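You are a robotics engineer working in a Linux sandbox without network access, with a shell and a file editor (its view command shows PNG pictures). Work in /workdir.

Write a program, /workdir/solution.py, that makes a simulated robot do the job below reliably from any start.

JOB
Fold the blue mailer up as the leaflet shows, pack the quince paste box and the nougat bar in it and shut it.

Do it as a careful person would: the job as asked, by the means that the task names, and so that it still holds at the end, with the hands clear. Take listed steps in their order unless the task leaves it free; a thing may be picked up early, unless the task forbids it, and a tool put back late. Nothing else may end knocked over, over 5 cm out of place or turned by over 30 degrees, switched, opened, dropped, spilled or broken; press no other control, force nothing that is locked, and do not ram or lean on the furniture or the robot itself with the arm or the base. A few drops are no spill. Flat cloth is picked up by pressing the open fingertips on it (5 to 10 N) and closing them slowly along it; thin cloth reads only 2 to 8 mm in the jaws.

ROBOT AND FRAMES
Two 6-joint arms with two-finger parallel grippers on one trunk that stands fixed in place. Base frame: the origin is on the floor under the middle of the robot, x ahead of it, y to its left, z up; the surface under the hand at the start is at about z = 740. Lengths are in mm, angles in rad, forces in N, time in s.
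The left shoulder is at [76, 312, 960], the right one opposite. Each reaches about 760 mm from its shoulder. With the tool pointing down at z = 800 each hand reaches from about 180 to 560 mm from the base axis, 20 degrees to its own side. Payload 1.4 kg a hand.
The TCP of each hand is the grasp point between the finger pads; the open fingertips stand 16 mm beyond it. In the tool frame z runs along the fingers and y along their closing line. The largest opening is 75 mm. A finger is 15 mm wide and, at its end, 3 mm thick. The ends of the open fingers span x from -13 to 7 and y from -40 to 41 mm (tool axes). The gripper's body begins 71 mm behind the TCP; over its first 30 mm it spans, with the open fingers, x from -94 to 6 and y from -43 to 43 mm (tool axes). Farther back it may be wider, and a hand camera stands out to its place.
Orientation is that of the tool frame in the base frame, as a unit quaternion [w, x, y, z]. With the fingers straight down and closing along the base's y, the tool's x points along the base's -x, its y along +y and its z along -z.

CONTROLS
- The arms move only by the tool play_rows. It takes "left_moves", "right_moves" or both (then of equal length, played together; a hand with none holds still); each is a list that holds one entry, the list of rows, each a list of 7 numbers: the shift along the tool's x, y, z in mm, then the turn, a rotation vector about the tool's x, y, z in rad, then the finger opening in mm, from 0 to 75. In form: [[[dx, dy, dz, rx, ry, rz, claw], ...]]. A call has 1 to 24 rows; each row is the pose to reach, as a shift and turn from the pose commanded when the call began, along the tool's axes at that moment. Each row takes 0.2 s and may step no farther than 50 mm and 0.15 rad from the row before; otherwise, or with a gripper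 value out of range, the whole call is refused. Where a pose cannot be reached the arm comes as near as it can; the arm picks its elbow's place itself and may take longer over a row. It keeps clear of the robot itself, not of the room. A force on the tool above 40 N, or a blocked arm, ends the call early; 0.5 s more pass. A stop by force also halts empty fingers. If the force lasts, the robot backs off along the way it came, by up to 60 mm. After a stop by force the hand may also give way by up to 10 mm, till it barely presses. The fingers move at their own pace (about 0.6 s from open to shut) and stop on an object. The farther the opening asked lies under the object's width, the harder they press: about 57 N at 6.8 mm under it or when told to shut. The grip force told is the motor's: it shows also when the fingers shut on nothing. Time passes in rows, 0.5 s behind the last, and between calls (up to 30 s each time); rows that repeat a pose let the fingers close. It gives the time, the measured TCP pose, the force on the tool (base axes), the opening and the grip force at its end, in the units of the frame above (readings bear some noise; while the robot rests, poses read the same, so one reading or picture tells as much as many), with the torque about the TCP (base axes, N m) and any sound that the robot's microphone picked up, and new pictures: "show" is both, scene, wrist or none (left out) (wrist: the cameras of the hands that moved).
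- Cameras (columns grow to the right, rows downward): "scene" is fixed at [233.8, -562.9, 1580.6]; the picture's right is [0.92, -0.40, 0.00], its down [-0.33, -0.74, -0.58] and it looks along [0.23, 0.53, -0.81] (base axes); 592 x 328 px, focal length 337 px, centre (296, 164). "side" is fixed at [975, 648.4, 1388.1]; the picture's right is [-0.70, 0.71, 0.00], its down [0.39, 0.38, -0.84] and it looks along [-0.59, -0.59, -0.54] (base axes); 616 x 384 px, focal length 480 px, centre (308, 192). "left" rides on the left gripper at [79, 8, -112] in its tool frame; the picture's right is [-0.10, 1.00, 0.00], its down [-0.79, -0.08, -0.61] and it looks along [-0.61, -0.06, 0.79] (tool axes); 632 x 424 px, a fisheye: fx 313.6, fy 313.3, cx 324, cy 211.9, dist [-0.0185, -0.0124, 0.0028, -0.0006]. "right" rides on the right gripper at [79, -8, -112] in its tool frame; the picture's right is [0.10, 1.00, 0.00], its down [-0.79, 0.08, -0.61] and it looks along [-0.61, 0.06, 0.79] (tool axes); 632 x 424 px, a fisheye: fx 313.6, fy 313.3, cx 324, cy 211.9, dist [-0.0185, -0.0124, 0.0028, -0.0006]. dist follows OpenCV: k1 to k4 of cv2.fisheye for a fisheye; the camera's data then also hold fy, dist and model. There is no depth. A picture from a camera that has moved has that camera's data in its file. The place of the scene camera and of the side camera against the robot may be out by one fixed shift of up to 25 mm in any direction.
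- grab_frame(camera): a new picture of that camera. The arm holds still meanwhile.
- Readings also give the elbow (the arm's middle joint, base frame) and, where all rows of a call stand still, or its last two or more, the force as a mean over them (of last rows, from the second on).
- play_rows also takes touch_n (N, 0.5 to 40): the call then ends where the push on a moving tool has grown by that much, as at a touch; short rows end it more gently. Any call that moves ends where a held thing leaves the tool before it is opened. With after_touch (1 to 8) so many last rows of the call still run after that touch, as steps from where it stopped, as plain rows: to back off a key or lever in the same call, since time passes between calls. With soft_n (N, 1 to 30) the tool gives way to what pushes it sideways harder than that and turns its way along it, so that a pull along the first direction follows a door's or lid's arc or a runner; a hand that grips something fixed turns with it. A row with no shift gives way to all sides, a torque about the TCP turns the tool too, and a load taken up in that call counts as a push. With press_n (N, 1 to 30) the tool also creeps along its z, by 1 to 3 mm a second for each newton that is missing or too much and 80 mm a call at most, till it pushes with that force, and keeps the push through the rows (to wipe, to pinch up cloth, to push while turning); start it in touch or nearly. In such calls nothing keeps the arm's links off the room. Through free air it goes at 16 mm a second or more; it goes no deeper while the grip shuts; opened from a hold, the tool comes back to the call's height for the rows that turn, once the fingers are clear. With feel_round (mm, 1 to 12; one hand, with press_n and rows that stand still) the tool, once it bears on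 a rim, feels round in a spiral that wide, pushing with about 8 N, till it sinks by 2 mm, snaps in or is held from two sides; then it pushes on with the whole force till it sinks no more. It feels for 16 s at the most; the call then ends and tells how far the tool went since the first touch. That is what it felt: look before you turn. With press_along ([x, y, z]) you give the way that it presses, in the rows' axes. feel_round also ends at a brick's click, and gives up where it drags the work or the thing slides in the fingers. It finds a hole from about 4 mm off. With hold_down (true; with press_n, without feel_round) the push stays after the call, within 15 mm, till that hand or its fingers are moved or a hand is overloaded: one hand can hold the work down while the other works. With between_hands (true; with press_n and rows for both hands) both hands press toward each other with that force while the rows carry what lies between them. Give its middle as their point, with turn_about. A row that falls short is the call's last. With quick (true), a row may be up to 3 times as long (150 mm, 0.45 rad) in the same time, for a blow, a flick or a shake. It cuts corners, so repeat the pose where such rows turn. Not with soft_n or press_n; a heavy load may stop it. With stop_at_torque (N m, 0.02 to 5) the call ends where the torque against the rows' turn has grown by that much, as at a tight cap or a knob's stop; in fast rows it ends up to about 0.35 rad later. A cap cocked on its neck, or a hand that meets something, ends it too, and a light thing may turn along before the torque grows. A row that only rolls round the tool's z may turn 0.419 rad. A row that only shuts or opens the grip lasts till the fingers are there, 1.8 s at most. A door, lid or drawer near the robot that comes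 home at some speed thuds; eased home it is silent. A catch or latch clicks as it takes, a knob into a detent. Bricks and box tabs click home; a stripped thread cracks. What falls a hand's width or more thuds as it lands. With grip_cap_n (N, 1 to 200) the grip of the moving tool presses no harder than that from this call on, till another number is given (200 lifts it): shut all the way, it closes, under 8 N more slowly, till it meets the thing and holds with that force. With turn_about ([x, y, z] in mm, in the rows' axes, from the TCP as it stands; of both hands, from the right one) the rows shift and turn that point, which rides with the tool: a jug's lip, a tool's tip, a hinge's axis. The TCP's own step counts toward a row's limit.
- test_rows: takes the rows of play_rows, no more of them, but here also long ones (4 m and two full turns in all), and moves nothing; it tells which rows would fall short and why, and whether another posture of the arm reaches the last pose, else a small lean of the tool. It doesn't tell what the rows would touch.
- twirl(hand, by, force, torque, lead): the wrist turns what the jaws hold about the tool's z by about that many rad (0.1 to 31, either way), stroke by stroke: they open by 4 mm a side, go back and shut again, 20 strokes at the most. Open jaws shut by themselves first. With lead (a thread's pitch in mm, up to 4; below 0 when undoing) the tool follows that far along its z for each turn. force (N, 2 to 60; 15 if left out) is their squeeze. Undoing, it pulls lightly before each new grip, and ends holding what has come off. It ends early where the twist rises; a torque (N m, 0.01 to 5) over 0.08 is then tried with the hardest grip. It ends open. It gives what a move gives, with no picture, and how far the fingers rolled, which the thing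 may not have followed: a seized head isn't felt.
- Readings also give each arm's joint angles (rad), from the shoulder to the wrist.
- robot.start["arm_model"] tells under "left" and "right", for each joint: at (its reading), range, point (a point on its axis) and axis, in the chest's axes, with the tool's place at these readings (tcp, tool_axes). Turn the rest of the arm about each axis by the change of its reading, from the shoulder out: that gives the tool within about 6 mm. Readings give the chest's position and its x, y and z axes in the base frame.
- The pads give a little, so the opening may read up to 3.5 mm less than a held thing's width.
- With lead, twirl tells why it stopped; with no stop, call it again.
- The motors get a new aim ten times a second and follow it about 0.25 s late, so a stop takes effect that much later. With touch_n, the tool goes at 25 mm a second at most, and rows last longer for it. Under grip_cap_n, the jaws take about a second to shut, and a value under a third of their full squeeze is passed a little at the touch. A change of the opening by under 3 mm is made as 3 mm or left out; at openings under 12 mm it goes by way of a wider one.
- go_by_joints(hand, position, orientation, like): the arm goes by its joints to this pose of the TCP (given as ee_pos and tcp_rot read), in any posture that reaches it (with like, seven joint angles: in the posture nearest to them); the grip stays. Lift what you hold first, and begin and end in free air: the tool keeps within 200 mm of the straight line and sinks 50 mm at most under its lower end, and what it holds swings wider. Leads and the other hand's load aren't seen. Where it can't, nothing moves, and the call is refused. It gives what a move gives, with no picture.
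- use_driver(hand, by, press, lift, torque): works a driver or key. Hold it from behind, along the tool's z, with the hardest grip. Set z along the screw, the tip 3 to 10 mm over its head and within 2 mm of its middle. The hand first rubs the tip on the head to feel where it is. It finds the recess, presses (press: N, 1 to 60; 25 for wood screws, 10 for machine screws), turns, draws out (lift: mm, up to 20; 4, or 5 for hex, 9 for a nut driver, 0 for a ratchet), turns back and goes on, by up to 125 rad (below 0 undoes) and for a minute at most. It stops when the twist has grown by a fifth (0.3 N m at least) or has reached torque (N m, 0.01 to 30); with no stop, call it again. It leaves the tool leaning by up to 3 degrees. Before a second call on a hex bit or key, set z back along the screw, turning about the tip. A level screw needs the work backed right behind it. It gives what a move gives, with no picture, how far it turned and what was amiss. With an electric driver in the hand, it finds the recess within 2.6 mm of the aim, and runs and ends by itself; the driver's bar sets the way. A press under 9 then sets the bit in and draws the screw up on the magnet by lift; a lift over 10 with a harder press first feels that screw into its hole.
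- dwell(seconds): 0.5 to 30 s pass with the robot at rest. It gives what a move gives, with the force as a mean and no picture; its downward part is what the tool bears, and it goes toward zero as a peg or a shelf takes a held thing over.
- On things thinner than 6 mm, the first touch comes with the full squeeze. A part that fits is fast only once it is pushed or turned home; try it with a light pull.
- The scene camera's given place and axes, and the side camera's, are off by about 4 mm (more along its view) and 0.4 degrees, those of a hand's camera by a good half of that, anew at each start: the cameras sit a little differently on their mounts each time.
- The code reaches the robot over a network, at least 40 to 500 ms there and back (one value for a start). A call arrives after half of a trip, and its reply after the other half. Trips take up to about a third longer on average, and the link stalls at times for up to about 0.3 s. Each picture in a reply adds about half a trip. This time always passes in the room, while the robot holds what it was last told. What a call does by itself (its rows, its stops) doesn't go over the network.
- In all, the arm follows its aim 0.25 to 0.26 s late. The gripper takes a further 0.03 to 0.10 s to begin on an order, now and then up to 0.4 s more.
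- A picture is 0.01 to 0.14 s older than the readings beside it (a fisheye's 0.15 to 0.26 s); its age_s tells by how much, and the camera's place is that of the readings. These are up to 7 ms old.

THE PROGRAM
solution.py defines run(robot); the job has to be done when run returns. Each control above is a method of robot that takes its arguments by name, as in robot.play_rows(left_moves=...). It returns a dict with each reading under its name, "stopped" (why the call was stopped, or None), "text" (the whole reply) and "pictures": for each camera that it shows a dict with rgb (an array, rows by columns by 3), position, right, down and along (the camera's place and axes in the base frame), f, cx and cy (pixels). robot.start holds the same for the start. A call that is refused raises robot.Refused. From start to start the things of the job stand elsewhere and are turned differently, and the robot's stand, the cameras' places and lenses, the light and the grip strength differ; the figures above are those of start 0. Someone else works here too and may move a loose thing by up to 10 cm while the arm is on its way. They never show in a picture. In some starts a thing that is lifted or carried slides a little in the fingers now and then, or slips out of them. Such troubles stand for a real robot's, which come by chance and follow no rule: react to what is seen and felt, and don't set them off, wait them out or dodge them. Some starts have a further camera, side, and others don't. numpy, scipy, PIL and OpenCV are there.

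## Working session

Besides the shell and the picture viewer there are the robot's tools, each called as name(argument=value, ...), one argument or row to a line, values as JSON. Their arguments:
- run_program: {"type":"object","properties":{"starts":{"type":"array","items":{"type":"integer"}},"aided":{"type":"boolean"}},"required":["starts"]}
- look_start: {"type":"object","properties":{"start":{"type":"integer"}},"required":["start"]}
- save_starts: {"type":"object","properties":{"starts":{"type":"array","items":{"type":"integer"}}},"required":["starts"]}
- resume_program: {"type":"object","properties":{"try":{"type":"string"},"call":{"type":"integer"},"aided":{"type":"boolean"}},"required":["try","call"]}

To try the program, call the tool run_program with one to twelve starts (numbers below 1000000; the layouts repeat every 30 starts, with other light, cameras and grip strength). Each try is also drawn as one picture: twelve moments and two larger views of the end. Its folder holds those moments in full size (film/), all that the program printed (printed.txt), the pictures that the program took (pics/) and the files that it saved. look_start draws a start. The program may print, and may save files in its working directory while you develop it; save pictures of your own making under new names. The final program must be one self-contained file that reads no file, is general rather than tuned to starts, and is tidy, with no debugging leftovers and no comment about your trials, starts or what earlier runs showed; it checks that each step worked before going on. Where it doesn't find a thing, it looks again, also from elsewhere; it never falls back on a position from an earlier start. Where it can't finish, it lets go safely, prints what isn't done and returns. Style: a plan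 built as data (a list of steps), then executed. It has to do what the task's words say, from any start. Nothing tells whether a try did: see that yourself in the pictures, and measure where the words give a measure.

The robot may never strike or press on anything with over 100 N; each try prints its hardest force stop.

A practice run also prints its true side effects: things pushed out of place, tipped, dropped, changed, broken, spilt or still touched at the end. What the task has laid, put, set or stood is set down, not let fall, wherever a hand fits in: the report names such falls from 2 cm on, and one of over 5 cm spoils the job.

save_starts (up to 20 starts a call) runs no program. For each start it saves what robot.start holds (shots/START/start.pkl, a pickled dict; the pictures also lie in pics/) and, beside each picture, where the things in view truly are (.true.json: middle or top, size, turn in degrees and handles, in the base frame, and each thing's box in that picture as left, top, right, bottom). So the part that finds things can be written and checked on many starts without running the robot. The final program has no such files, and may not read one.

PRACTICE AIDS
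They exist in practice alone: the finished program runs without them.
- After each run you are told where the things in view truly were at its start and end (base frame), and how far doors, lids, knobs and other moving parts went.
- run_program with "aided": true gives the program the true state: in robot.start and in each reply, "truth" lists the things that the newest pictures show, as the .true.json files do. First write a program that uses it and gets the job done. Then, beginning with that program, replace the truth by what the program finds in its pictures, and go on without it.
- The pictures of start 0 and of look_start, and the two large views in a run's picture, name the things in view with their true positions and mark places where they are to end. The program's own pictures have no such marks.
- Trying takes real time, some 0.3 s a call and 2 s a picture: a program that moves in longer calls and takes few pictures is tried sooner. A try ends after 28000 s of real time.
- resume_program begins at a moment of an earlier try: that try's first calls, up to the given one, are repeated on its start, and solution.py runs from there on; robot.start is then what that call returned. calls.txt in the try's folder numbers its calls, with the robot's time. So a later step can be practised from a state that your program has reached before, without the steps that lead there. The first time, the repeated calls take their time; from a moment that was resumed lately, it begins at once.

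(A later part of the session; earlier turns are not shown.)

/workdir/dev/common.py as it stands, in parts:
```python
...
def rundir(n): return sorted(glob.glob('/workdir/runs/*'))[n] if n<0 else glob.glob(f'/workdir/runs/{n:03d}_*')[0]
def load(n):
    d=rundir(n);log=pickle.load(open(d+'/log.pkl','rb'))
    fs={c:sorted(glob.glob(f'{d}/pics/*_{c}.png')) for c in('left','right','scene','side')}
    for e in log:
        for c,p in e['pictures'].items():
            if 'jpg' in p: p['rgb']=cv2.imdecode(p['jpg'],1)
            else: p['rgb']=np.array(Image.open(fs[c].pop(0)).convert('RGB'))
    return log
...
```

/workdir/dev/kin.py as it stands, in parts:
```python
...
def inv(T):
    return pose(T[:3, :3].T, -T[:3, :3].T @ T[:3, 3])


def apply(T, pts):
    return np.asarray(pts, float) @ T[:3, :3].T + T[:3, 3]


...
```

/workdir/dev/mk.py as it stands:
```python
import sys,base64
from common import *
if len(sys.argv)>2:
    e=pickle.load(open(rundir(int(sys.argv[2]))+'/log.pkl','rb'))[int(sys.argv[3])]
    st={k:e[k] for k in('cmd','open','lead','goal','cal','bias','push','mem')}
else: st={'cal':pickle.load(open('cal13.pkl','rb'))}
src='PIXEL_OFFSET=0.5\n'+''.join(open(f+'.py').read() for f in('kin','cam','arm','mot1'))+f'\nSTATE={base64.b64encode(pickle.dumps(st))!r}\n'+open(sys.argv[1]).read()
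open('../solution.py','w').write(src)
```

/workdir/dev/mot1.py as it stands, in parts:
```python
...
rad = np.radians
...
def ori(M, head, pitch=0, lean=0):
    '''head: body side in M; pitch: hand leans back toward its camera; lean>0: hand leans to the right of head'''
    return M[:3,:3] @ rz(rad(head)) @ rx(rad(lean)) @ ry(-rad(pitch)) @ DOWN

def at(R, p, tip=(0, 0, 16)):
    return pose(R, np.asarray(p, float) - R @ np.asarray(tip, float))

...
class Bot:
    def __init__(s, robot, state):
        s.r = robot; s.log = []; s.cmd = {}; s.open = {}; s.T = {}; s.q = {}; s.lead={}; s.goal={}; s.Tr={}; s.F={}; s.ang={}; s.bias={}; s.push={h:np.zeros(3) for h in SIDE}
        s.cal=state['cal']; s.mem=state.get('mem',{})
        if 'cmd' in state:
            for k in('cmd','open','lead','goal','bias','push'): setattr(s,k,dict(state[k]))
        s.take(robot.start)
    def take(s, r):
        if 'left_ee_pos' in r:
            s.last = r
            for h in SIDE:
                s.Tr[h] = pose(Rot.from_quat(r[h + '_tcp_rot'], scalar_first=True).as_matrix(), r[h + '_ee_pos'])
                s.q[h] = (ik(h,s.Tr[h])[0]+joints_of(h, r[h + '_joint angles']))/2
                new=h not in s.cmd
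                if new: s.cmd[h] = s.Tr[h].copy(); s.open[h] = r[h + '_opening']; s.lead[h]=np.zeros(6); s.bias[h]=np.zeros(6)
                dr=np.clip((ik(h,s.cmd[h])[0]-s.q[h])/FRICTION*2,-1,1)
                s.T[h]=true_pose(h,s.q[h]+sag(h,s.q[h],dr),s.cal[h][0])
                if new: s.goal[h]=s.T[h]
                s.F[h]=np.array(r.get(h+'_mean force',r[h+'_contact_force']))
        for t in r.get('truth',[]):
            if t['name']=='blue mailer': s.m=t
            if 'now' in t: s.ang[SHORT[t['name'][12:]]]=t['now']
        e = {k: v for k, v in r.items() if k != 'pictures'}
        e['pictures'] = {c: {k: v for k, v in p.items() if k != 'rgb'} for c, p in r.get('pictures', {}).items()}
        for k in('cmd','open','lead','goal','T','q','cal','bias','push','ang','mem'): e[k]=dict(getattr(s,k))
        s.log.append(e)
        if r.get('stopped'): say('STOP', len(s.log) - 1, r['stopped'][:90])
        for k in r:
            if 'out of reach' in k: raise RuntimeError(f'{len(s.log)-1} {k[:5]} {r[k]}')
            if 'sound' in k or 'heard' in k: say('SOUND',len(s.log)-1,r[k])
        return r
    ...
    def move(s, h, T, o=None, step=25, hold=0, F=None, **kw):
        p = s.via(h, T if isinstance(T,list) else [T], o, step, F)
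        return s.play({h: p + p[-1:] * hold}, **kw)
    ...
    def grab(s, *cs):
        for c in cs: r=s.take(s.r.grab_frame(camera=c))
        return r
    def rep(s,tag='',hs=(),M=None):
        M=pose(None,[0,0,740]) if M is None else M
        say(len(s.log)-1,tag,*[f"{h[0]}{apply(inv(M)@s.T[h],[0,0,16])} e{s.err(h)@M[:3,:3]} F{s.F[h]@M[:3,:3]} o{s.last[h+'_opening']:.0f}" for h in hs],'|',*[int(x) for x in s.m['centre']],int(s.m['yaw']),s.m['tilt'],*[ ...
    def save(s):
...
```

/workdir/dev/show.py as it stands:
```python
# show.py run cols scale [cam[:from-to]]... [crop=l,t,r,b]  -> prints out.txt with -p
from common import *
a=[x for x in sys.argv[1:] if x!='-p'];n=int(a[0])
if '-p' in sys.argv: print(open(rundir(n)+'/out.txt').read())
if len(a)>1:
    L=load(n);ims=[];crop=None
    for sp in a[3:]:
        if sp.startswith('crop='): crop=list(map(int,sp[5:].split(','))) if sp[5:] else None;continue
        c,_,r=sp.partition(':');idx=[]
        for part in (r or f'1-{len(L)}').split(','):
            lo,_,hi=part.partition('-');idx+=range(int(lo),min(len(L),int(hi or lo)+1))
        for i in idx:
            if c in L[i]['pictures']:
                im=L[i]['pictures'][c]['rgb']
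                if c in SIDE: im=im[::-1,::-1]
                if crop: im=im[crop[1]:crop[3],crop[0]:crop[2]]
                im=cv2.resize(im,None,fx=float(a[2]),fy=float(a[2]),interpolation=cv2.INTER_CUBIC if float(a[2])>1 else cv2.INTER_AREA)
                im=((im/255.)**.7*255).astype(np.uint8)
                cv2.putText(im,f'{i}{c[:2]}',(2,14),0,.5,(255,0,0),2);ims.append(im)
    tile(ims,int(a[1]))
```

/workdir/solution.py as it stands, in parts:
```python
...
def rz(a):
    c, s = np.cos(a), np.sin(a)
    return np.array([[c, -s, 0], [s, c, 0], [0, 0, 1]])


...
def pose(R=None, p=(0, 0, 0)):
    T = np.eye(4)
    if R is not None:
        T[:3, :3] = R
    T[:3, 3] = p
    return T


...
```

View /workdir/start0/pics/000_scene.png

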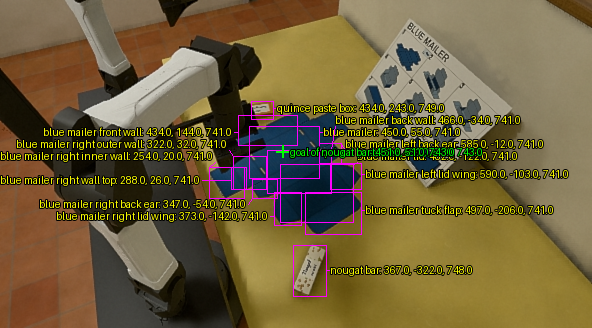

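View /workdir/dev/leaf.png

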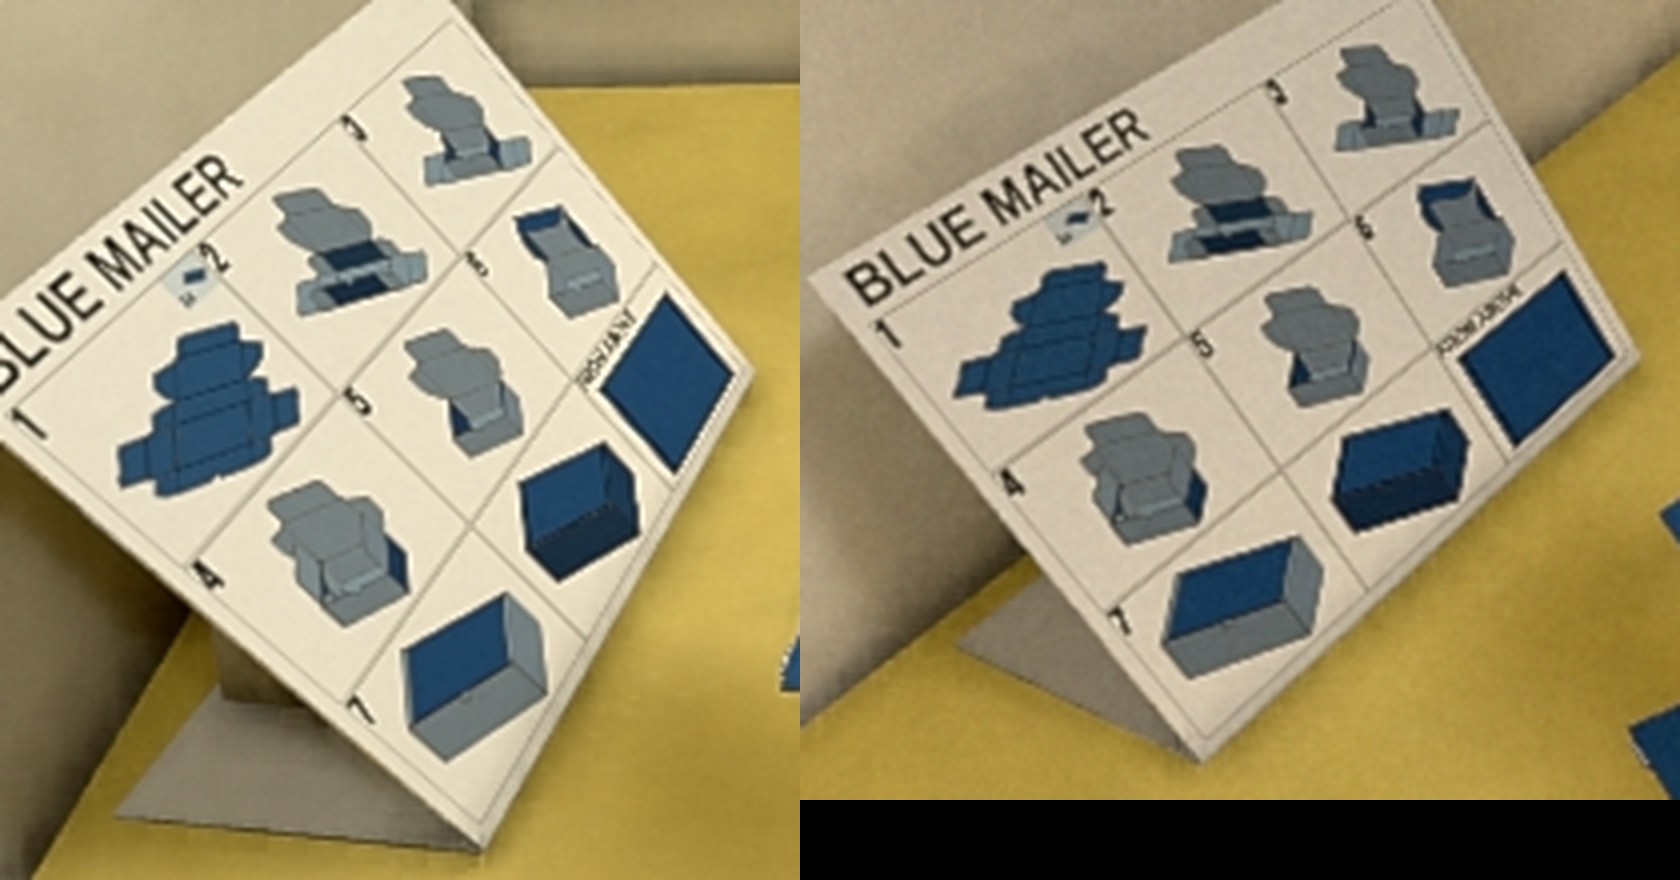

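```bash
cd /workdir && cat dev/e6.py && cat runs/012_start13/out.txt && cat shots/13/pics/*scene.true.json | head -c 6000
```

```text
def exp(b):
    M=b.M();P=lambda *p:apply(M,p);V=lambda *p:M[:3,:3]@p
    b.grab('scene')
    RR=ori(M,90,0,15);C=(1,-37.5,15.5)
    b.move('right',[at(RR,P(240,0,15),C),dict(o=75,n=4),dict(T=at(RR,P(233,0,5),C),step=3),dict(T=at(RR,P(231,0,2),C),step=1.5)],0,hold=2)
    tip=lambda:apply(inv(M)@b.T['right'],C)
    b.move('right',dict(T=b.T['right'],n=3,F=V(-2.5,0,-1)),hold=1,show='both');say(tip())
    for a,lean,r,f in[(0,15,128,2.5),(3,15,130,2.5),(8,25,130,2),(10,45,130,2),(10,62,130,1.5),(10,62,105,1.5)]:
        RR=ori(M,90,0,lean)
        b.move('right',at(RR,P(98+r*np.cos(rad(a)),0,2+r*np.sin(rad(a))),C),step=3,F=V(-f,0,.5*(a>5)),**({'show':'wrist'} if a>8 else {}));b.rep(f'a{a} {tip()} {b.F["right"]@M[:3,:3]}')
    for a in(20,30,45,10,60,75,20,90,110,40):
        RR=ori(M,90,0,np.clip(90-a,20,62));r=105
        b.move('right',at(RR,P(98+r*np.cos(rad(a)),0,2+r*np.sin(rad(a))),C),step=8,hold=2,F=V(-np.sin(rad(a)),0,np.cos(rad(a))),**({'show':'both'} if a in(45,110) else {}));b.rep(f'a{a} {tip()} {b.F["right"]@M[:3,:3]}')
[232.2  -3.6   2.1]
4 a0 [226.4  -1.5   2.2] [ 3.8 -2.3  2.4] | 403 -16 741 -91 0
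5 a3 [226.7  -1.6   7.6] [ 2.   1.  -1.5] | 403 -16 741 -91 0 rT1 rO2
6 a8 [225.5  -2.7  17.9] [ 0.5  1.5 -1.2] | 403 -16 741 -91 0 rI2 rT2 rO5
7 a10 [220.3  -2.1  26.4] [-1.3 -2.2  1. ] | 403 -16 741 -91 0 rI1 rT1
8 a10 [222.   -0.2  27. ] [-0.5 -1.3  0.3] | 403 -16 741 -91 0 rI1 rT1
9 a10 [197.9  -3.6  21.3] [ 1.1  2.3 -0.8] | 403 -16 741 -91 0 rI1 rT1
10 a20 [194.8  -3.1  39. ] [ 0.7  1.3 -1.1] | 403 -16 741 -91 0 rI1 rT1
11 a30 [185.1  -1.2  57.3] [ 1.1  1.7 -1. ] | 403 -16 741 -91 0 rI1 rT1
12 a45 [168.2  -1.2  79.7] [ 0.5  1.2 -0.4] | 403 -16 741 -91 0 rI1 rT1
13 a10 [199.9  -0.4  22.4] [-0.9 -1.5  0.7] | 403 -16 741 -91 0 rI1 rT1
14 a60 [145.7  -1.8  96. ] [-0.1  0.  -1. ] | 403 -16 741 -91 0 rI1 rT1
15 a75 [120.6  -0.5 103.8] [ 0.8 -2.1 -0.2] | 403 -16 741 -91 0 rI1 rT1
16 a20 [195.7  -1.1  40.7] [-0.8 -1.5  0.4] | 403 -16 741 -91 0 rI1 rT1
17 a90 [ 91.6   0.4 107.6] [ 0.8 -1.8  0.2] | 403 -16 741 -91 0 rI1 rT1
18 a110 [58.1  0.9 99.6] [ 1.1 -2.1 -0.4] | 403 -16 741 -91 0 rI1 rT1
19 a40 [175.4  -1.5  71.5] [-0.5 -2.   0.6] | 403 -16 741 -91 0 rI1 rT1
{"time_s": 0.0, "things": [{"name": "blue mailer", "centre": [440.0, -37.0, 741.0], "size": [196.0, 118.0, 3.0], "yaw": -93.0, "tilt": 0, "foot_top_z": [740.0, 743.0], "box": [253, 164, 316, 235]}, {"name": "quince paste box", "centre": [431.0, 290.0, 749.0], "size": [100.0, 55.0, 19.0], "yaw": 40.0, "tilt": 0, "foot_top_z": [740.0, 759.0], "box": [230, 98, 263, 128]}, {"name": "blue mailer inside", "top": [444.0, -37.0, 743.0], "size": [152.0, 91.0], "yaw": -93.0}, {"name": "nougat bar", "centre": [467.0, -312.0, 748.0], "size": [120.0, 40.0, 17.0], "yaw": 39.0, "tilt": 0, "foot_top_z": [740.0, 757.0], "box": [312, 261, 352, 315]}, {"name": "blue mailer left front ear", "centre": [357.0, 89.0, 741.0], "handles": [[362.0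, 110.0, 741.0]], "moves": "turns", "axis": [1.0, -0.05, 0.0], "pivot": [354.0, 63.0, 741.0], "now": -0.0, "shut_open": [90.0, 0.0], "box": [230, 160, 252, 179]}, {"name": "blue mailer left wall top", "centre": [449.0, 128.0, 741.0], "moves": "turns", "axis": [1.0, -0.05, 0.0], "pivot": [449.0, 124.0, 741.0], "now": 0.0, "shut_open": [90.0, 0.0], "box": [249, 146, 286, 156]}, {"name": "blue mailer left outer wall", "centre": [447.0, 93.0, 741.0], "moves": "turns", "axis": [1.0, -0.05, 0.0], "pivot": [445.0, 61.0, 741.0], "now": -0.0, "shut_open": [90.0, 0.0], "box": [248, 147, 294, 173]}, {"name": "blue mailer left inner wall", "centre": [451.0, 162.0, 741.0], "handles": [[452.0, 185.0, 741.0]], "moves": "turns", "axis": [1.0, -0.05, 0.0], "pivot": [449.0, 131.0, 741.0], "now": 0.0, "shut_open": [90.0, 0.0], "box": [245, 131, 286, 155]}, {"name": "blue mailer front wall", "centre": [350.0, -32.0, 741.0], "moves": "turns", "axis": [0.05, 1.0, 0.0], "pivot": [381.0, -34.0, 741.0], "now": 0.0, "shut_open": [90.0, 0.0], "box": [231, 174, 270, 240]}, {"name": "blue mailer left back ear", "centre": [535.0, 79.0, 741.0], "handles": [[533.0, 100.0, 741.0]], "moves": "turns", "axis": [1.0, -0.05, 0.0], "pivot": [536.0, 53.0, 741.0], "now": 0.0, "shut_open": [90.0, 0.0], "box": [290, 147, 315, 164]}, {"name": "blue mailer right front ear", "centre": [344.0, -153.0, 741.0], "handles": [[347.0, -174.0, 741.0]], "moves": "turns", "axis": [-1.0, 0.05, 0.0], "pivot": [343.0, -127.0, 741.0], "now": -0.0, "shut_open": [90.0, 0.0], "box": [247, 234, 274, 258]}, {"name": "blue mailer back wall", "centre": [530.0, -42.0, 741.0], "moves": "turns", "axis": [-0.05, -1.0, 0.0], "pivot": [499.0, -40.0, 741.0], "now": -0.0, "shut_open": [90.0, 0.0], "box": [294, 159, 339, 221]}, {"name": "blue mailer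 right outer wall", "centre": [433.0, -167.0, 741.0], "moves": "turns", "axis": [-1.0, 0.05, 0.0], "pivot": [434.0, -135.0, 741.0], "now": -0.0, "shut_open": [90.0, 0.0], "box": [271, 222, 324, 257]}, {"name": "blue mailer left lid wing", "centre": [626.0, 63.0, 741.0], "handles": [[639.0, 85.0, 741.0]], "moves": "turns", "axis": [1.0, -0.05, 0.0], "pivot": [622.0, 40.0, 741.0], "now": 0.0, "shut_open": [90.0, 0.0], "box": [317, 141, 351, 161]}, {"name": "blue mailer right inner wall", "centre": [429.0, -236.0, 741.0], "handles": [[427.0, -259.0, 741.0]], "moves": "turns", "axis": [-1.0, 0.05, 0.0], "pivot": [430.0, -205.0, 741.0], "now": 0.0, "shut_open": [90.0, 0.0], "box": [279, 247, 331, 283]}, {"name": "blue mailer right wall top", "centre": [431.0, -201.0, 741.0], "moves": "turns", "axis": [-1.0, 0.05, 0.0], "pivot": [431.0, -198.0, 741.0], "now": 0.0, "shut_open": [90.0, 0.0], "box": [279, 244, 324, 259]}]}
```

```bash
cd /workdir/dev && sed -i "s/f'{k}{v:.0f}' for k,v in s.ang.items() if abs(v)>.5/f'{k}{v:.0f}' if abs(v)>5 else f'{k}{v:.1f}' for k,v in s.ang.items() if abs(v)>.25/" mot1.py && cat > e7.py <<'E'
def exp(b):
    M=b.M();P=lambda *p:apply(M,p);V=lambda *p:M[:3,:3]@p
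    b.grab('scene')
    C=(1,-37.5,15.5)
    tip=lambda:apply(inv(M)@b.T['right'],C)
    def down(lean):
        RR=ori(M,90,0,lean)
        b.move('right',[at(RR,P(245,0,25),C),dict(o=75,n=2),dict(T=at(RR,P(234,0,5),C),step=4),dict(T=at(RR,P(233,0,1),C),step=1.5)],75,hold=2)
        b.move('right',dict(T=b.T['right'],n=3,F=V(-3,0,-.7)),hold=1);b.rep(f'down {tip()} {b.F["right"]@M[:3,:3]}')
    def arc(a,lean,r,f,t=0,step=4,**k):
        RR=ori(M,90,0,lean);c,s=np.cos(rad(a)),np.sin(rad(a))
        b.move('right',at(RR,P(98+r*c,0,2+r*s),C),step=step,F=V(-f*c-t*s,0,-f*s+t*c),**k);b.rep(f'a{a} {tip()} {b.F["right"]@M[:3,:3]}')
    down(8)
    for a in(0,5,10,15,20,25,30,35): arc(a,8,127-a*.12,3,a/20)
    down(25)
    for a,lean in[(0,25),(4,25),(8,35),(10,45),(10,55),(10,62)]: arc(a,lean,126,3,.4)
    arc(10,62,105,1.5,.4,show='both')
    for a in(20,30,45,10,60,75,20,90,110,40):
        arc(a,np.clip(90-a,20,62),105,0,1,step=8,hold=2,**({'show':'both'} if a in(45,110) else {}))
E
python3 mk.py e7.py 11 30
```

```text
(no output)
```

resume_program(
  try="011_start13",
  call=30,
  aided=true,
)

```text
start 13: the program ran to its end; ended at 150 s after 30 calls; force stops 0; side effects: pk box is still touched; picture: runs/013_start13/film.png
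truly, at the start (base frame, mm): blue mailer middle [440.0, -37.0, 741.0], turned -93.0 degrees; quince paste box middle [431.0, 290.0, 749.0], turned 40.0 degrees; blue mailer inside top [444.0, -37.0, 743.0], turned -93.0 degrees; nougat bar middle [467.0, -312.0, 748.0], turned 39.0 degrees; blue mailer left front ear middle [357.0, 89.0, 741.0], turned to -0.0 degrees (shut 90.0, open 0.0); blue mailer left wall top middle [449.0, 128.0, 741.0], turned to 0.0 degrees (shut 90.0, open 0.0); blue mailer left outer wall middle [447.0, 93.0, 741.0], turned to -0.0 degrees (shut 90.0, open 0.0); blue mailer left inner wall middle [451.0, 162.0, 741.0], turned to 0.0 degrees (shut 90.0, open 0.0); blue mailer front wall middle [350.0, -32.0, 741.0], turned to 0.0 degrees (shut 90.0, open 0.0); blue mailer left back ear middle [535.0, 79.0, 741.0], turned to 0.0 degrees (shut 90.0, open 0.0); blue mailer right front ear middle [344.0, -153.0, 741.0], turned to -0.0 degrees (shut 90.0, open 0.0); blue mailer back wall middle [530.0, -42.0, 741.0], turned to -0.0 degrees (shut 90.0, open 0.0); blue mailer right outer wall middle [433.0, -167.0, 741.0], turned to -0.0 degrees (shut 90.0, open 0.0); blue mailer left lid wing middle [626.0, 63.0, 741.0], turned to 0.0 degrees (shut 90.0, open 0.0); blue mailer right inner wall middle [429.0, -236.0, 741.0], turned to 0.0 degrees (shut 90.0, open 0.0); blue mailer right wall top middle [431.0, -201.0, 741.0], turned to 0.0 degrees (shut 90.0, open 0.0)
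truly, at the end (base frame, mm): blue mailer middle [403.0, -16.0, 741.0], turned -91.0 degrees; quince paste box middle [431.0, 290.0, 749.0], turned 40.0 degrees; blue mailer inside top [407.0, -16.0, 743.0], turned -91.0 degrees; nougat bar middle [467.0, -312.0, 748.0], turned 39.0 degrees; blue mailer right inner wall middle [401.0, -173.0, 824.0], turned to 1.4 degrees (shut 90.0, open 0.0); blue mailer right wall top middle [401.0, -154.0, 795.0], turned to 1.4 degrees (shut 90.0, open 0.0); blue mailer left outer wall middle [406.0, 114.0, 742.0], turned to 0.0 degrees (shut 90.0, open 0.0); blue mailer front wall middle [313.0, -14.0, 742.0], turned to 0.0 degrees (shut 90.0, open 0.0); blue mailer right outer wall middle [401.0, -133.0, 767.0], turned to 53.5 degrees (shut 90.0, open 0.0); blue mailer left front ear middle [316.0, 107.0, 742.0], turned to 0.0 degrees (shut 90.0, open 0.0); blue mailer left wall top middle [406.0, 149.0, 742.0], turned to -0.0 degrees (shut 90.0, open 0.0); blue mailer back wall middle [494.0, -17.0, 741.0], turned to -0.0 degrees (shut 90.0, open 0.0); blue mailer left back ear middle [495.0, 104.0, 742.0], turned to 0.0 degrees (shut 90.0, open 0.0); blue mailer left inner wall middle [407.0, 183.0, 742.0], turned to -0.0 degrees (shut 90.0, open 0.0); blue mailer right front ear middle [312.0, -136.0, 742.0], turned to 0.0 degrees (shut 90.0, open 0.0); blue mailer right back ear middle [491.0, -139.0, 742.0], turned to 0.0 degrees (shut 90.0, open 0.0)
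truly, parts that move: blue mailer left front ear turns from 90 (shut) to 0 (open) degrees: -0 at the start, -0 to -0 on the way, 0 at the end; blue mailer left wall top turns from 90 (shut) to 0 (open) degrees: 0 at the start, 0 to 0 on the way, -0 at the end; blue mailer left outer wall turns from 90 (shut) to 0 (open) degrees: -0 at the start, -0 to -0 on the way, 0 at the end; blue mailer left inner wall turns from 90 (shut) to 0 (open) degrees: 0 at the start, 0 to 0 on the way, -0 at the end; blue mailer front wall turns from 90 (shut) to 0 (open) degrees: 0 at the start, 0 to 0 on the way, 0 at the end; blue mailer left back ear turns from 90 (shut) to 0 (open) degrees: 0 at the start, 0 to 0 on the way, 0 at the end; blue mailer right front ear turns from 90 (shut) to 0 (open) degrees: -0 at the start, -0 to -0 on the way, 0 at the end; blue mailer back wall turns from 90 (shut) to 0 (open) degrees: -0 at the start, -0 to -0 on the way, -0 at the end
```

```bash
cd /workdir/dev && python3 show.py -1 3 1 right scene -p
```

```text
3 down [230.8  -4.1   1.7] [0.2 2.5 0.1] | 403 -16 741 -91 0
4 a0 [225.8  -4.4   2.1] [ 3.8 -2.3  1.5] | 403 -16 741 -91 0
5 a5 [225.3  -4.3  10.4] [ 3.9 -0.1 -1.5] | 403 -16 741 -91 0 rI1.1 rT1.3 rO2.6
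6 a10 [223.9  -4.8  22.1] [ 3.4 -1.2 -1.3] | 403 -16 741 -91 0 rI3.8 rT4.2 rO5
7 a15 [221.5  -4.8  32.7] [ 4.   0.4 -1.7] | 403 -16 741 -91 0 rI7 rT7 rO7
8 a20 [216.8  -4.9  44.3] [ 4.8 -0.2 -0.1] | 403 -16 741 -91 0 rI10 rT10 rO9
9 a25 [212.5  -5.2  53.2] [ 3.7 -0.  -1.1] | 403 -16 741 -91 0 rI12 rT13 rO11
10 a30 [190.1  -1.1  63.4] [ 1.2  0.4 -0.5] | 403 -16 741 -91 0 rI0.3 rO0.8
11 a35 [182.8   1.4  70.6] [-0.3 -0.3 -0.3] | 403 -16 741 -91 0 rI0.3 rO0.8
13 down [230.2  -5.    3.1] [-0.1  1.8 -1.3] | 403 -16 741 -91 0 rI0.3 rO0.8
14 a0 [225.5  -4.6   3.1] [ 4.9 -2.   2. ] | 403 -16 741 -91 0 rI0.3 rO0.5
15 a4 [225.6  -5.3   7.8] [ 4.   0.4 -1.8] | 403 -16 741 -91 0 rI0.5 rT0.8 rO2.4
16 a8 [224.4  -4.5  17. ] [ 2.9 -2.2  0.2] | 403 -16 741 -91 0 rI2.5 rT2.9 rO5.0
17 a10 [220.3  -3.3  21.8] [-0.1 -1.  -0.2] | 403 -16 741 -91 0 rI3.4 rT3.9 rO7
18 a10 [217.5  -2.3  22.1] [-0.5 -1.9  0.7] | 403 -16 741 -91 0 rI3.9 rT4.4 rO7
19 a10 [216.9  -0.7  22.4] [-0.8 -1.7  0.9] | 403 -16 741 -91 0 rI3.8 rT4.3 rO7
20 a10 [199.7  -5.4  17.1] [ 1.   0.7 -1.1] | 403 -16 741 -91 0 rI3.7 rT4.3 rO8
21 a20 [195.7  -3.6  36.4] [ 0.7  1.9 -1.7] | 403 -16 741 -91 0 rI6 rT7 rO15
22 a30 [188.9  -3.8  51.9] [ 2.   0.9 -1.7] | 403 -16 741 -91 0 rI6 rT7 rO24
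23 a45 [171.4  -2.7  75. ] [ 1.3  1.2 -0.8] | 403 -16 741 -91 0 rI6 rT6 rO40
24 a10 [199.8  -0.5  21.7] [-0.8 -1.4  0.6] | 403 -16 741 -91 0 rI1.3 rT1.3 rO17
25 a60 [150.   -0.8  92.2] [ 1.   0.  -1.8] | 403 -16 741 -91 0 rI3.4 rT4.3 rO57
26 a75 [124.3  -0.9 102.4] [ 1.5 -2.1 -0.5] | 403 -16 741 -91 0 rI3.6 rT4.6 rO72
27 a20 [195.7  -0.9  39.8] [-0.9 -1.9  0.7] | 403 -16 741 -91 0 rI1.4 rT1.3 rO33
28 a90 [ 95.6   1.4 106.2] [ 1.2 -1.9  0.3] | 403 -16 741 -91 0 rI2.5 rT3.3 rO89
29 a110 [61.2  0.7 99.2] [ 1.8 -2.   0.6] | 403 -16 741 -91 0 rI2.5 rT3.3 rO109
30 a40 [174.9  -1.5  71.2] [-0.3 -1.8  0.5] | 403 -16 741 -91 0 rI1.4 rT1.4 rO54
```

View /workdir/dev/m.png

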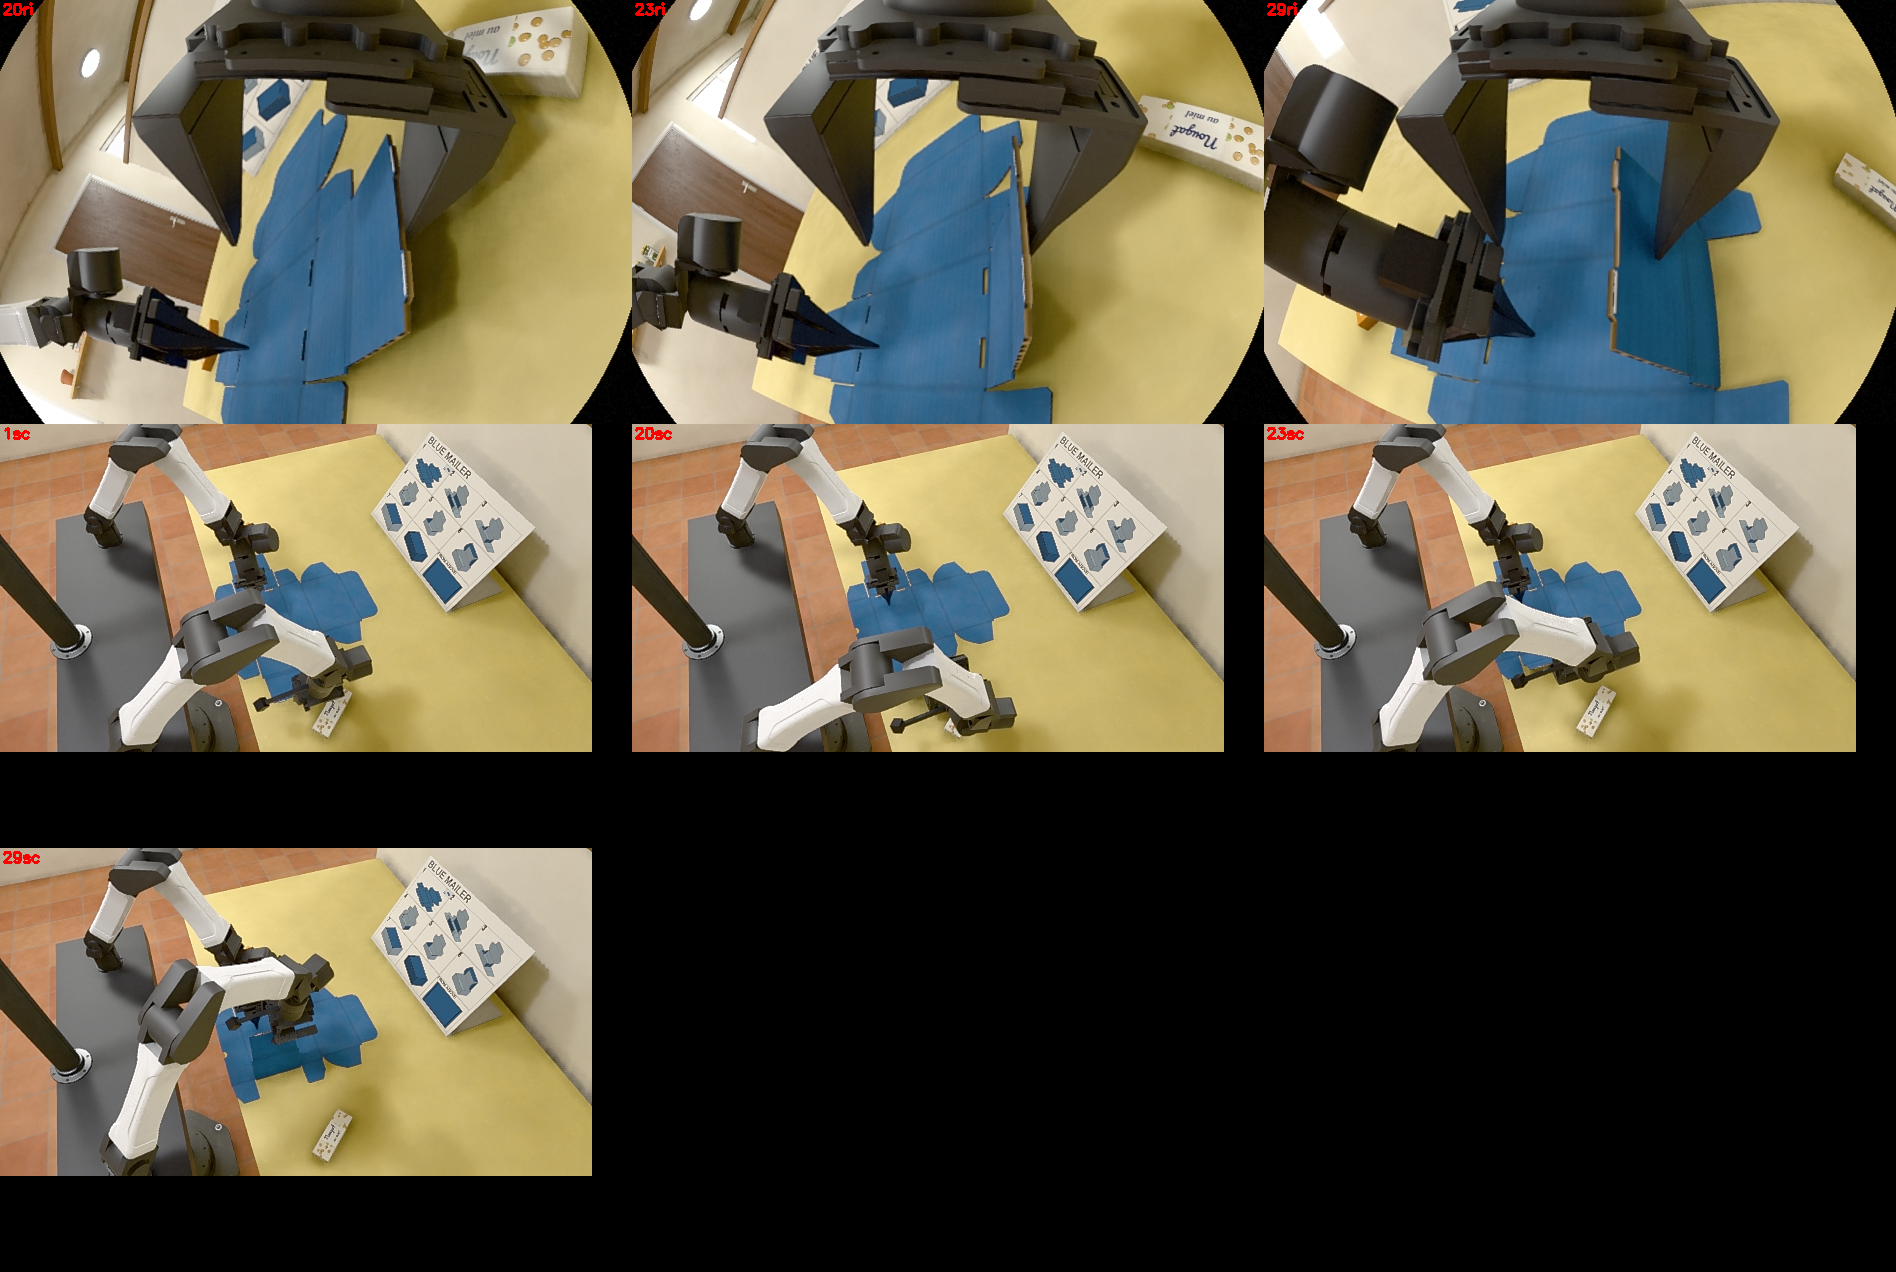

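```bash
cd /workdir
tail -5 runs/013_start13/calls.txt; ls runs/013_start13
```

```text
56 134.9 s play_rows
57 138.7 s play_rows
58 143.3 s play_rows
59 145.4 s play_rows
60 149.9 s play_rows
calls.txt
film
film.png
log.pkl
out.txt
pics
printed.txt
solution.py
```

```bash
cd /workdir/dev && cat > mk.py <<'E'
import sys,base64
from common import *
if len(sys.argv)>2:
    L=pickle.load(open(rundir(int(sys.argv[2]))+'/log.pkl','rb'));n=int(sys.argv[3])
    e=L[n-L[0].get('n',int(sys.argv[4]) if len(sys.argv)>4 else 0)]
    st={k:e[k] for k in('cmd','open','lead','goal','cal','bias','push','mem','ang')};st['n']=n
else: st={'cal':pickle.load(open('cal13.pkl','rb')),'n':0}
src='PIXEL_OFFSET=0.5\n'+''.join(open(f+'.py').read() for f in('kin','cam','arm','mot1'))+f'\nSTATE={base64.b64encode(pickle.dumps(st))!r}\n'+open(sys.argv[1]).read()
open('../solution.py','w').write(src)
E
python3 - <<'E'
s=open('mot1.py').read()
s=s.replace("s.cal=state['cal'];","s.n=state['n']-1; s.cal=state['cal'];")
s=s.replace("for k in('cmd','open','lead','goal','bias','push'): setattr","for k in('cmd','open','lead','goal','bias','push','ang'): setattr")
s=s.replace("        s.log.append(e)\n","        s.n+=1; e['n']=s.n; s.log.append(e)\n")
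s=s.replace("len(s.log) - 1","s.n").replace("len(s.log)-1","s.n")
open('mot1.py','w').write(s)
s=open('show.py').read()
s=s.replace("L=load(n);","L=load(n);L=[dict(pictures={})]*L[0].get('n',0)+L;")
open('show.py','w').write(s)
E
cat > e8.py <<'E'
def exp(b):
    b.grab('scene')
    M=pose(rz(rad(-91)),[403,-16,740]);P=lambda *p:apply(M,p);V=lambda *p:M[:3,:3]@p
    C=(1,-37.5,15.5)
    tip=lambda:apply(inv(M)@b.T['right'],C)
    def arc(a,lean,r,f,t=0,step=8,**k):
        RR=ori(M,90,0,lean);c,s=np.cos(rad(a)),np.sin(rad(a))
        b.move('right',at(RR,P(98+r*c,0,2+r*s),C),step=step,F=V(-f*c-t*s,0,-f*s+t*c),**k);b.rep(f'a{a} {tip()} {b.F["right"]@M[:3,:3]}')
    def dwell(t): b.take(b.r.dwell(seconds=t));b.rep(f'dwell{t}')
    dwell(10)
    arc(90,20,105,0,1);arc(35,50,105,0,1)
    arc(110,20,105,0,1);arc(35,50,105,0,1)
    arc(110,20,105,0,1);dwell(5);dwell(20);arc(35,50,105,0,1);dwell(10)
    arc(100,20,105,0,1)
    T=b.goal['left'].copy();T[:3,3]+=V(-100,0,120);b.move('left',T,show='scene');b.rep('left away')
    arc(125,20,105,0,1,show='scene');arc(45,45,105,0,1)
    arc(145,20,105,0,1,show='scene');arc(45,45,105,0,1)
    arc(145,20,105,0,1);arc(160,10,105,0,1);arc(175,0,105,0,1,show='scene');arc(120,20,105,0,1);arc(80,20,105,0,1);arc(45,45,105,0,1,show='scene');dwell(10)
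E
python3 - <<'E'
s=open('e8.py').read()
s=s.replace("""        RR=ori(M,90,0,lean);c,s=np.cos(rad(a)),np.sin(rad(a))
        b.move('right',at(RR,P(98+r*c,0,2+r*s),C),step""","""        c,s=np.cos(rad(a)),np.sin(rad(a));n=int(abs(a-last[0])/5)+1
        Ts=[at(ori(M,90,0,l),P(98+r*np.cos(rad(u)),0,2+r*np.sin(rad(u))),C) for u,l in np.linspace(last,[a,lean],n+1)[1:]];last[:]=a,lean
        b.move('right',Ts,step""").replace("    def arc","    last=[40,50]\n    def arc").replace("step=8","step=12")
open('e8.py','w').write(s)
E
python3 mk.py e8.py 13 60 30
```

```text
(no output)
```

resume_program(
  try="013_start13",
  call=60,
  aided=true,
)

```text
start 13: the program ran to its end; ended at 267 s after 24 calls; force stops 0; side effects: none; picture: runs/014_start13/film.png
truly, at the start (base frame, mm): blue mailer middle [440.0, -37.0, 741.0], turned -93.0 degrees; quince paste box middle [431.0, 290.0, 749.0], turned 40.0 degrees; blue mailer inside top [444.0, -37.0, 743.0], turned -93.0 degrees; nougat bar middle [467.0, -312.0, 748.0], turned 39.0 degrees; blue mailer left front ear middle [357.0, 89.0, 741.0], turned to -0.0 degrees (shut 90.0, open 0.0); blue mailer left wall top middle [449.0, 128.0, 741.0], turned to 0.0 degrees (shut 90.0, open 0.0); blue mailer left outer wall middle [447.0, 93.0, 741.0], turned to -0.0 degrees (shut 90.0, open 0.0); blue mailer left inner wall middle [451.0, 162.0, 741.0], turned to 0.0 degrees (shut 90.0, open 0.0); blue mailer front wall middle [350.0, -32.0, 741.0], turned to 0.0 degrees (shut 90.0, open 0.0); blue mailer left back ear middle [535.0, 79.0, 741.0], turned to 0.0 degrees (shut 90.0, open 0.0); blue mailer right front ear middle [344.0, -153.0, 741.0], turned to -0.0 degrees (shut 90.0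, open 0.0); blue mailer back wall middle [530.0, -42.0, 741.0], turned to -0.0 degrees (shut 90.0, open 0.0); blue mailer right outer wall middle [433.0, -167.0, 741.0], turned to -0.0 degrees (shut 90.0, open 0.0); blue mailer left lid wing middle [626.0, 63.0, 741.0], turned to 0.0 degrees (shut 90.0, open 0.0); blue mailer right inner wall middle [429.0, -236.0, 741.0], turned to 0.0 degrees (shut 90.0, open 0.0); blue mailer right wall top middle [431.0, -201.0, 741.0], turned to 0.0 degrees (shut 90.0, open 0.0)
truly, at the end (base frame, mm): blue mailer middle [394.0, -4.0, 742.0], turned -91.0 degrees; quince paste box middle [431.0, 290.0, 749.0], turned 40.0 degrees; blue mailer inside top [398.0, -4.0, 743.0], turned -91.0 degrees; nougat bar middle [467.0, -312.0, 748.0], turned 39.0 degrees; blue mailer right inner wall middle [393.0, -97.0, 839.0], turned to 1.6 degrees (shut 90.0, open 0.0); blue mailer right wall top middle [393.0, -111.0, 807.0], turned to 30.2 degrees (shut 90.0, open 0.0); blue mailer right outer wall middle [393.0, -107.0, 773.0], turned to 81.1 degrees (shut 90.0, open 0.0); blue mailer left outer wall middle [396.0, 126.0, 742.0], turned to 0.0 degrees (shut 90.0, open 0.0); blue mailer left wall top middle [396.0, 161.0, 742.0], turned to 0.0 degrees (shut 90.0, open 0.0); blue mailer right back ear middle [482.0, -126.0, 742.0], turned to 0.0 degrees (shut 90.0, open 0.0); blue mailer left inner wall middle [397.0, 195.0, 742.0], turned to 0.0 degrees (shut 90.0, open 0.0); blue mailer right front ear middle [303.0, -124.0, 742.0], turned to 0.0 degrees (shut 90.0, open 0.0); blue mailer left front ear middle [307.0, 118.0, 742.0], turned to 0.0 degrees (shut 90.0, open 0.0); blue mailer left back ear middle [485.0, 116.0, 742.0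], turned to 0.0 degrees (shut 90.0, open 0.0); blue mailer right lid wing middle [573.0, -117.0, 742.0], turned to 0.0 degrees (shut 90.0, open 0.0); blue mailer front wall middle [304.0, -3.0, 742.0], turned to 0.0 degrees (shut 90.0, open 0.0)
truly, parts that move: blue mailer left front ear turns from 90 (shut) to 0 (open) degrees: -0 at the start, -0 to -0 on the way, 0 at the end; blue mailer left wall top turns from 90 (shut) to 0 (open) degrees: 0 at the start, 0 to 0 on the way, 0 at the end; blue mailer left outer wall turns from 90 (shut) to 0 (open) degrees: -0 at the start, -0 to -0 on the way, 0 at the end; blue mailer left inner wall turns from 90 (shut) to 0 (open) degrees: 0 at the start, 0 to 0 on the way, 0 at the end; blue mailer front wall turns from 90 (shut) to 0 (open) degrees: 0 at the start, 0 to 0 on the way, 0 at the end; blue mailer left back ear turns from 90 (shut) to 0 (open) degrees: 0 at the start, 0 to 0 on the way, 0 at the end; blue mailer right front ear turns from 90 (shut) to 0 (open) degrees: -0 at the start, -0 to -0 on the way, 0 at the end; blue mailer back wall turns from 90 (shut) to 0 (open) degrees: -0 at the start, -0 to -0 on the way, -0 at the end
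```

```bash
cd /workdir/dev && python3 show.py -1 3 1 scene -p
```

```text
62 dwell10 | 403 -16 741 -91 0 rI1.4 rT1.4 rO54
63 a90 [ 91.7   1.2 107. ] [ 1.6 -1.9  0.1] | 403 -16 741 -91 0 rI1.4 rT1.8 rO93
64 a35 [183.   -1.8  62.6] [-1.3 -1.7  0.6] | 403 -16 741 -91 0 rI1.4 rT1.4 rO54
65 a110 [60.6 -0.7 98.9] [ 1.2 -2.7 -0.3] | 403 -16 741 -91 0 rI2.1 rT2.8 rO110
66 a35 [181.9  -4.2  61.5] [-0.5 -1.8  0.7] | 403 -16 741 -91 0 rI1.4 rT1.4 rO57
67 a110 [57.7  0.1 99.4] [ 2.6 -3.1 -0.2] | 403 -16 741 -91 0 rI2.0 rT2.7 rO111
68 dwell5 | 403 -16 741 -91 0 rI2.0 rT2.7 rO110
69 dwell20 | 403 -16 741 -91 0 rI2.0 rT2.7 rO110
70 a35 [182.1  -0.2  64.3] [-0.1 -1.2  0.6] | 403 -16 741 -91 0 rI1.4 rT1.4 rO63
71 dwell10 | 403 -16 741 -91 0 rI1.4 rT1.4 rO63
72 a100 [ 74.8   0.5 104.4] [ 1.7 -2.6 -0.2] | 403 -16 741 -91 0 rI1.4 rT1.7 rO102
73 left away | 397 8 742 -92 0 rI1.5 rT1.9 rO88
74 a125 [37.3 -0.9 86.9] [ 2.6 -1.6  0.1] | 397 8 741 -92 0 rI1.5 rT1.9 rO113
75 a45 [169.   -1.1  75.3] [-0.5 -0.2  0.8] | 397 8 742 -92 0 rI1.4 rT1.4 rO64
76 a145 [10.7 -0.9 62. ] [ 0.5 -2.5  1.3] | 397 8 741 -92 0 rI1.4 rT1.6 rO137
77 a45 [168.9  -1.2  76.6] [-0.4 -0.1  0.5] | 397 8 742 -92 0 rI1.4 rT1.4 rO70
78 a145 [11.  -1.7 60.8] [ 1.5 -2.   1.4] | 397 8 742 -92 0 rI1.4 rT1.4 rO137
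79 a160 [ 2.4 -1.1 47.4] [ 2.  -2.   5.3] | 397 8 741 -92 0 rI10 rT18 rO142
80 a175 [-11.8   2.2  23.3] [ 2.1 -2.2  5.3] | 397 8 741 -92 0 rI9 rT62 rO141
81 a120 [44.3 -1.2 89.3] [-1.5  2.7 -0.2] | 394 -4 741 -91 0 rI2.3 rT33 rO104
82 a80 [113.7  -2.1 103.5] [-0.1  1.8 -0.6] | 394 -4 742 -91 0 rI1.6 rT30 rO81
83 a45 [172.1  -2.9  76. ] [ 0.3  0.8 -0.3] | 394 -4 742 -91 0 rI1.6 rT30 rO81
84 dwell10 | 394 -4 742 -91 0 rI1.6 rT30 rO81
```

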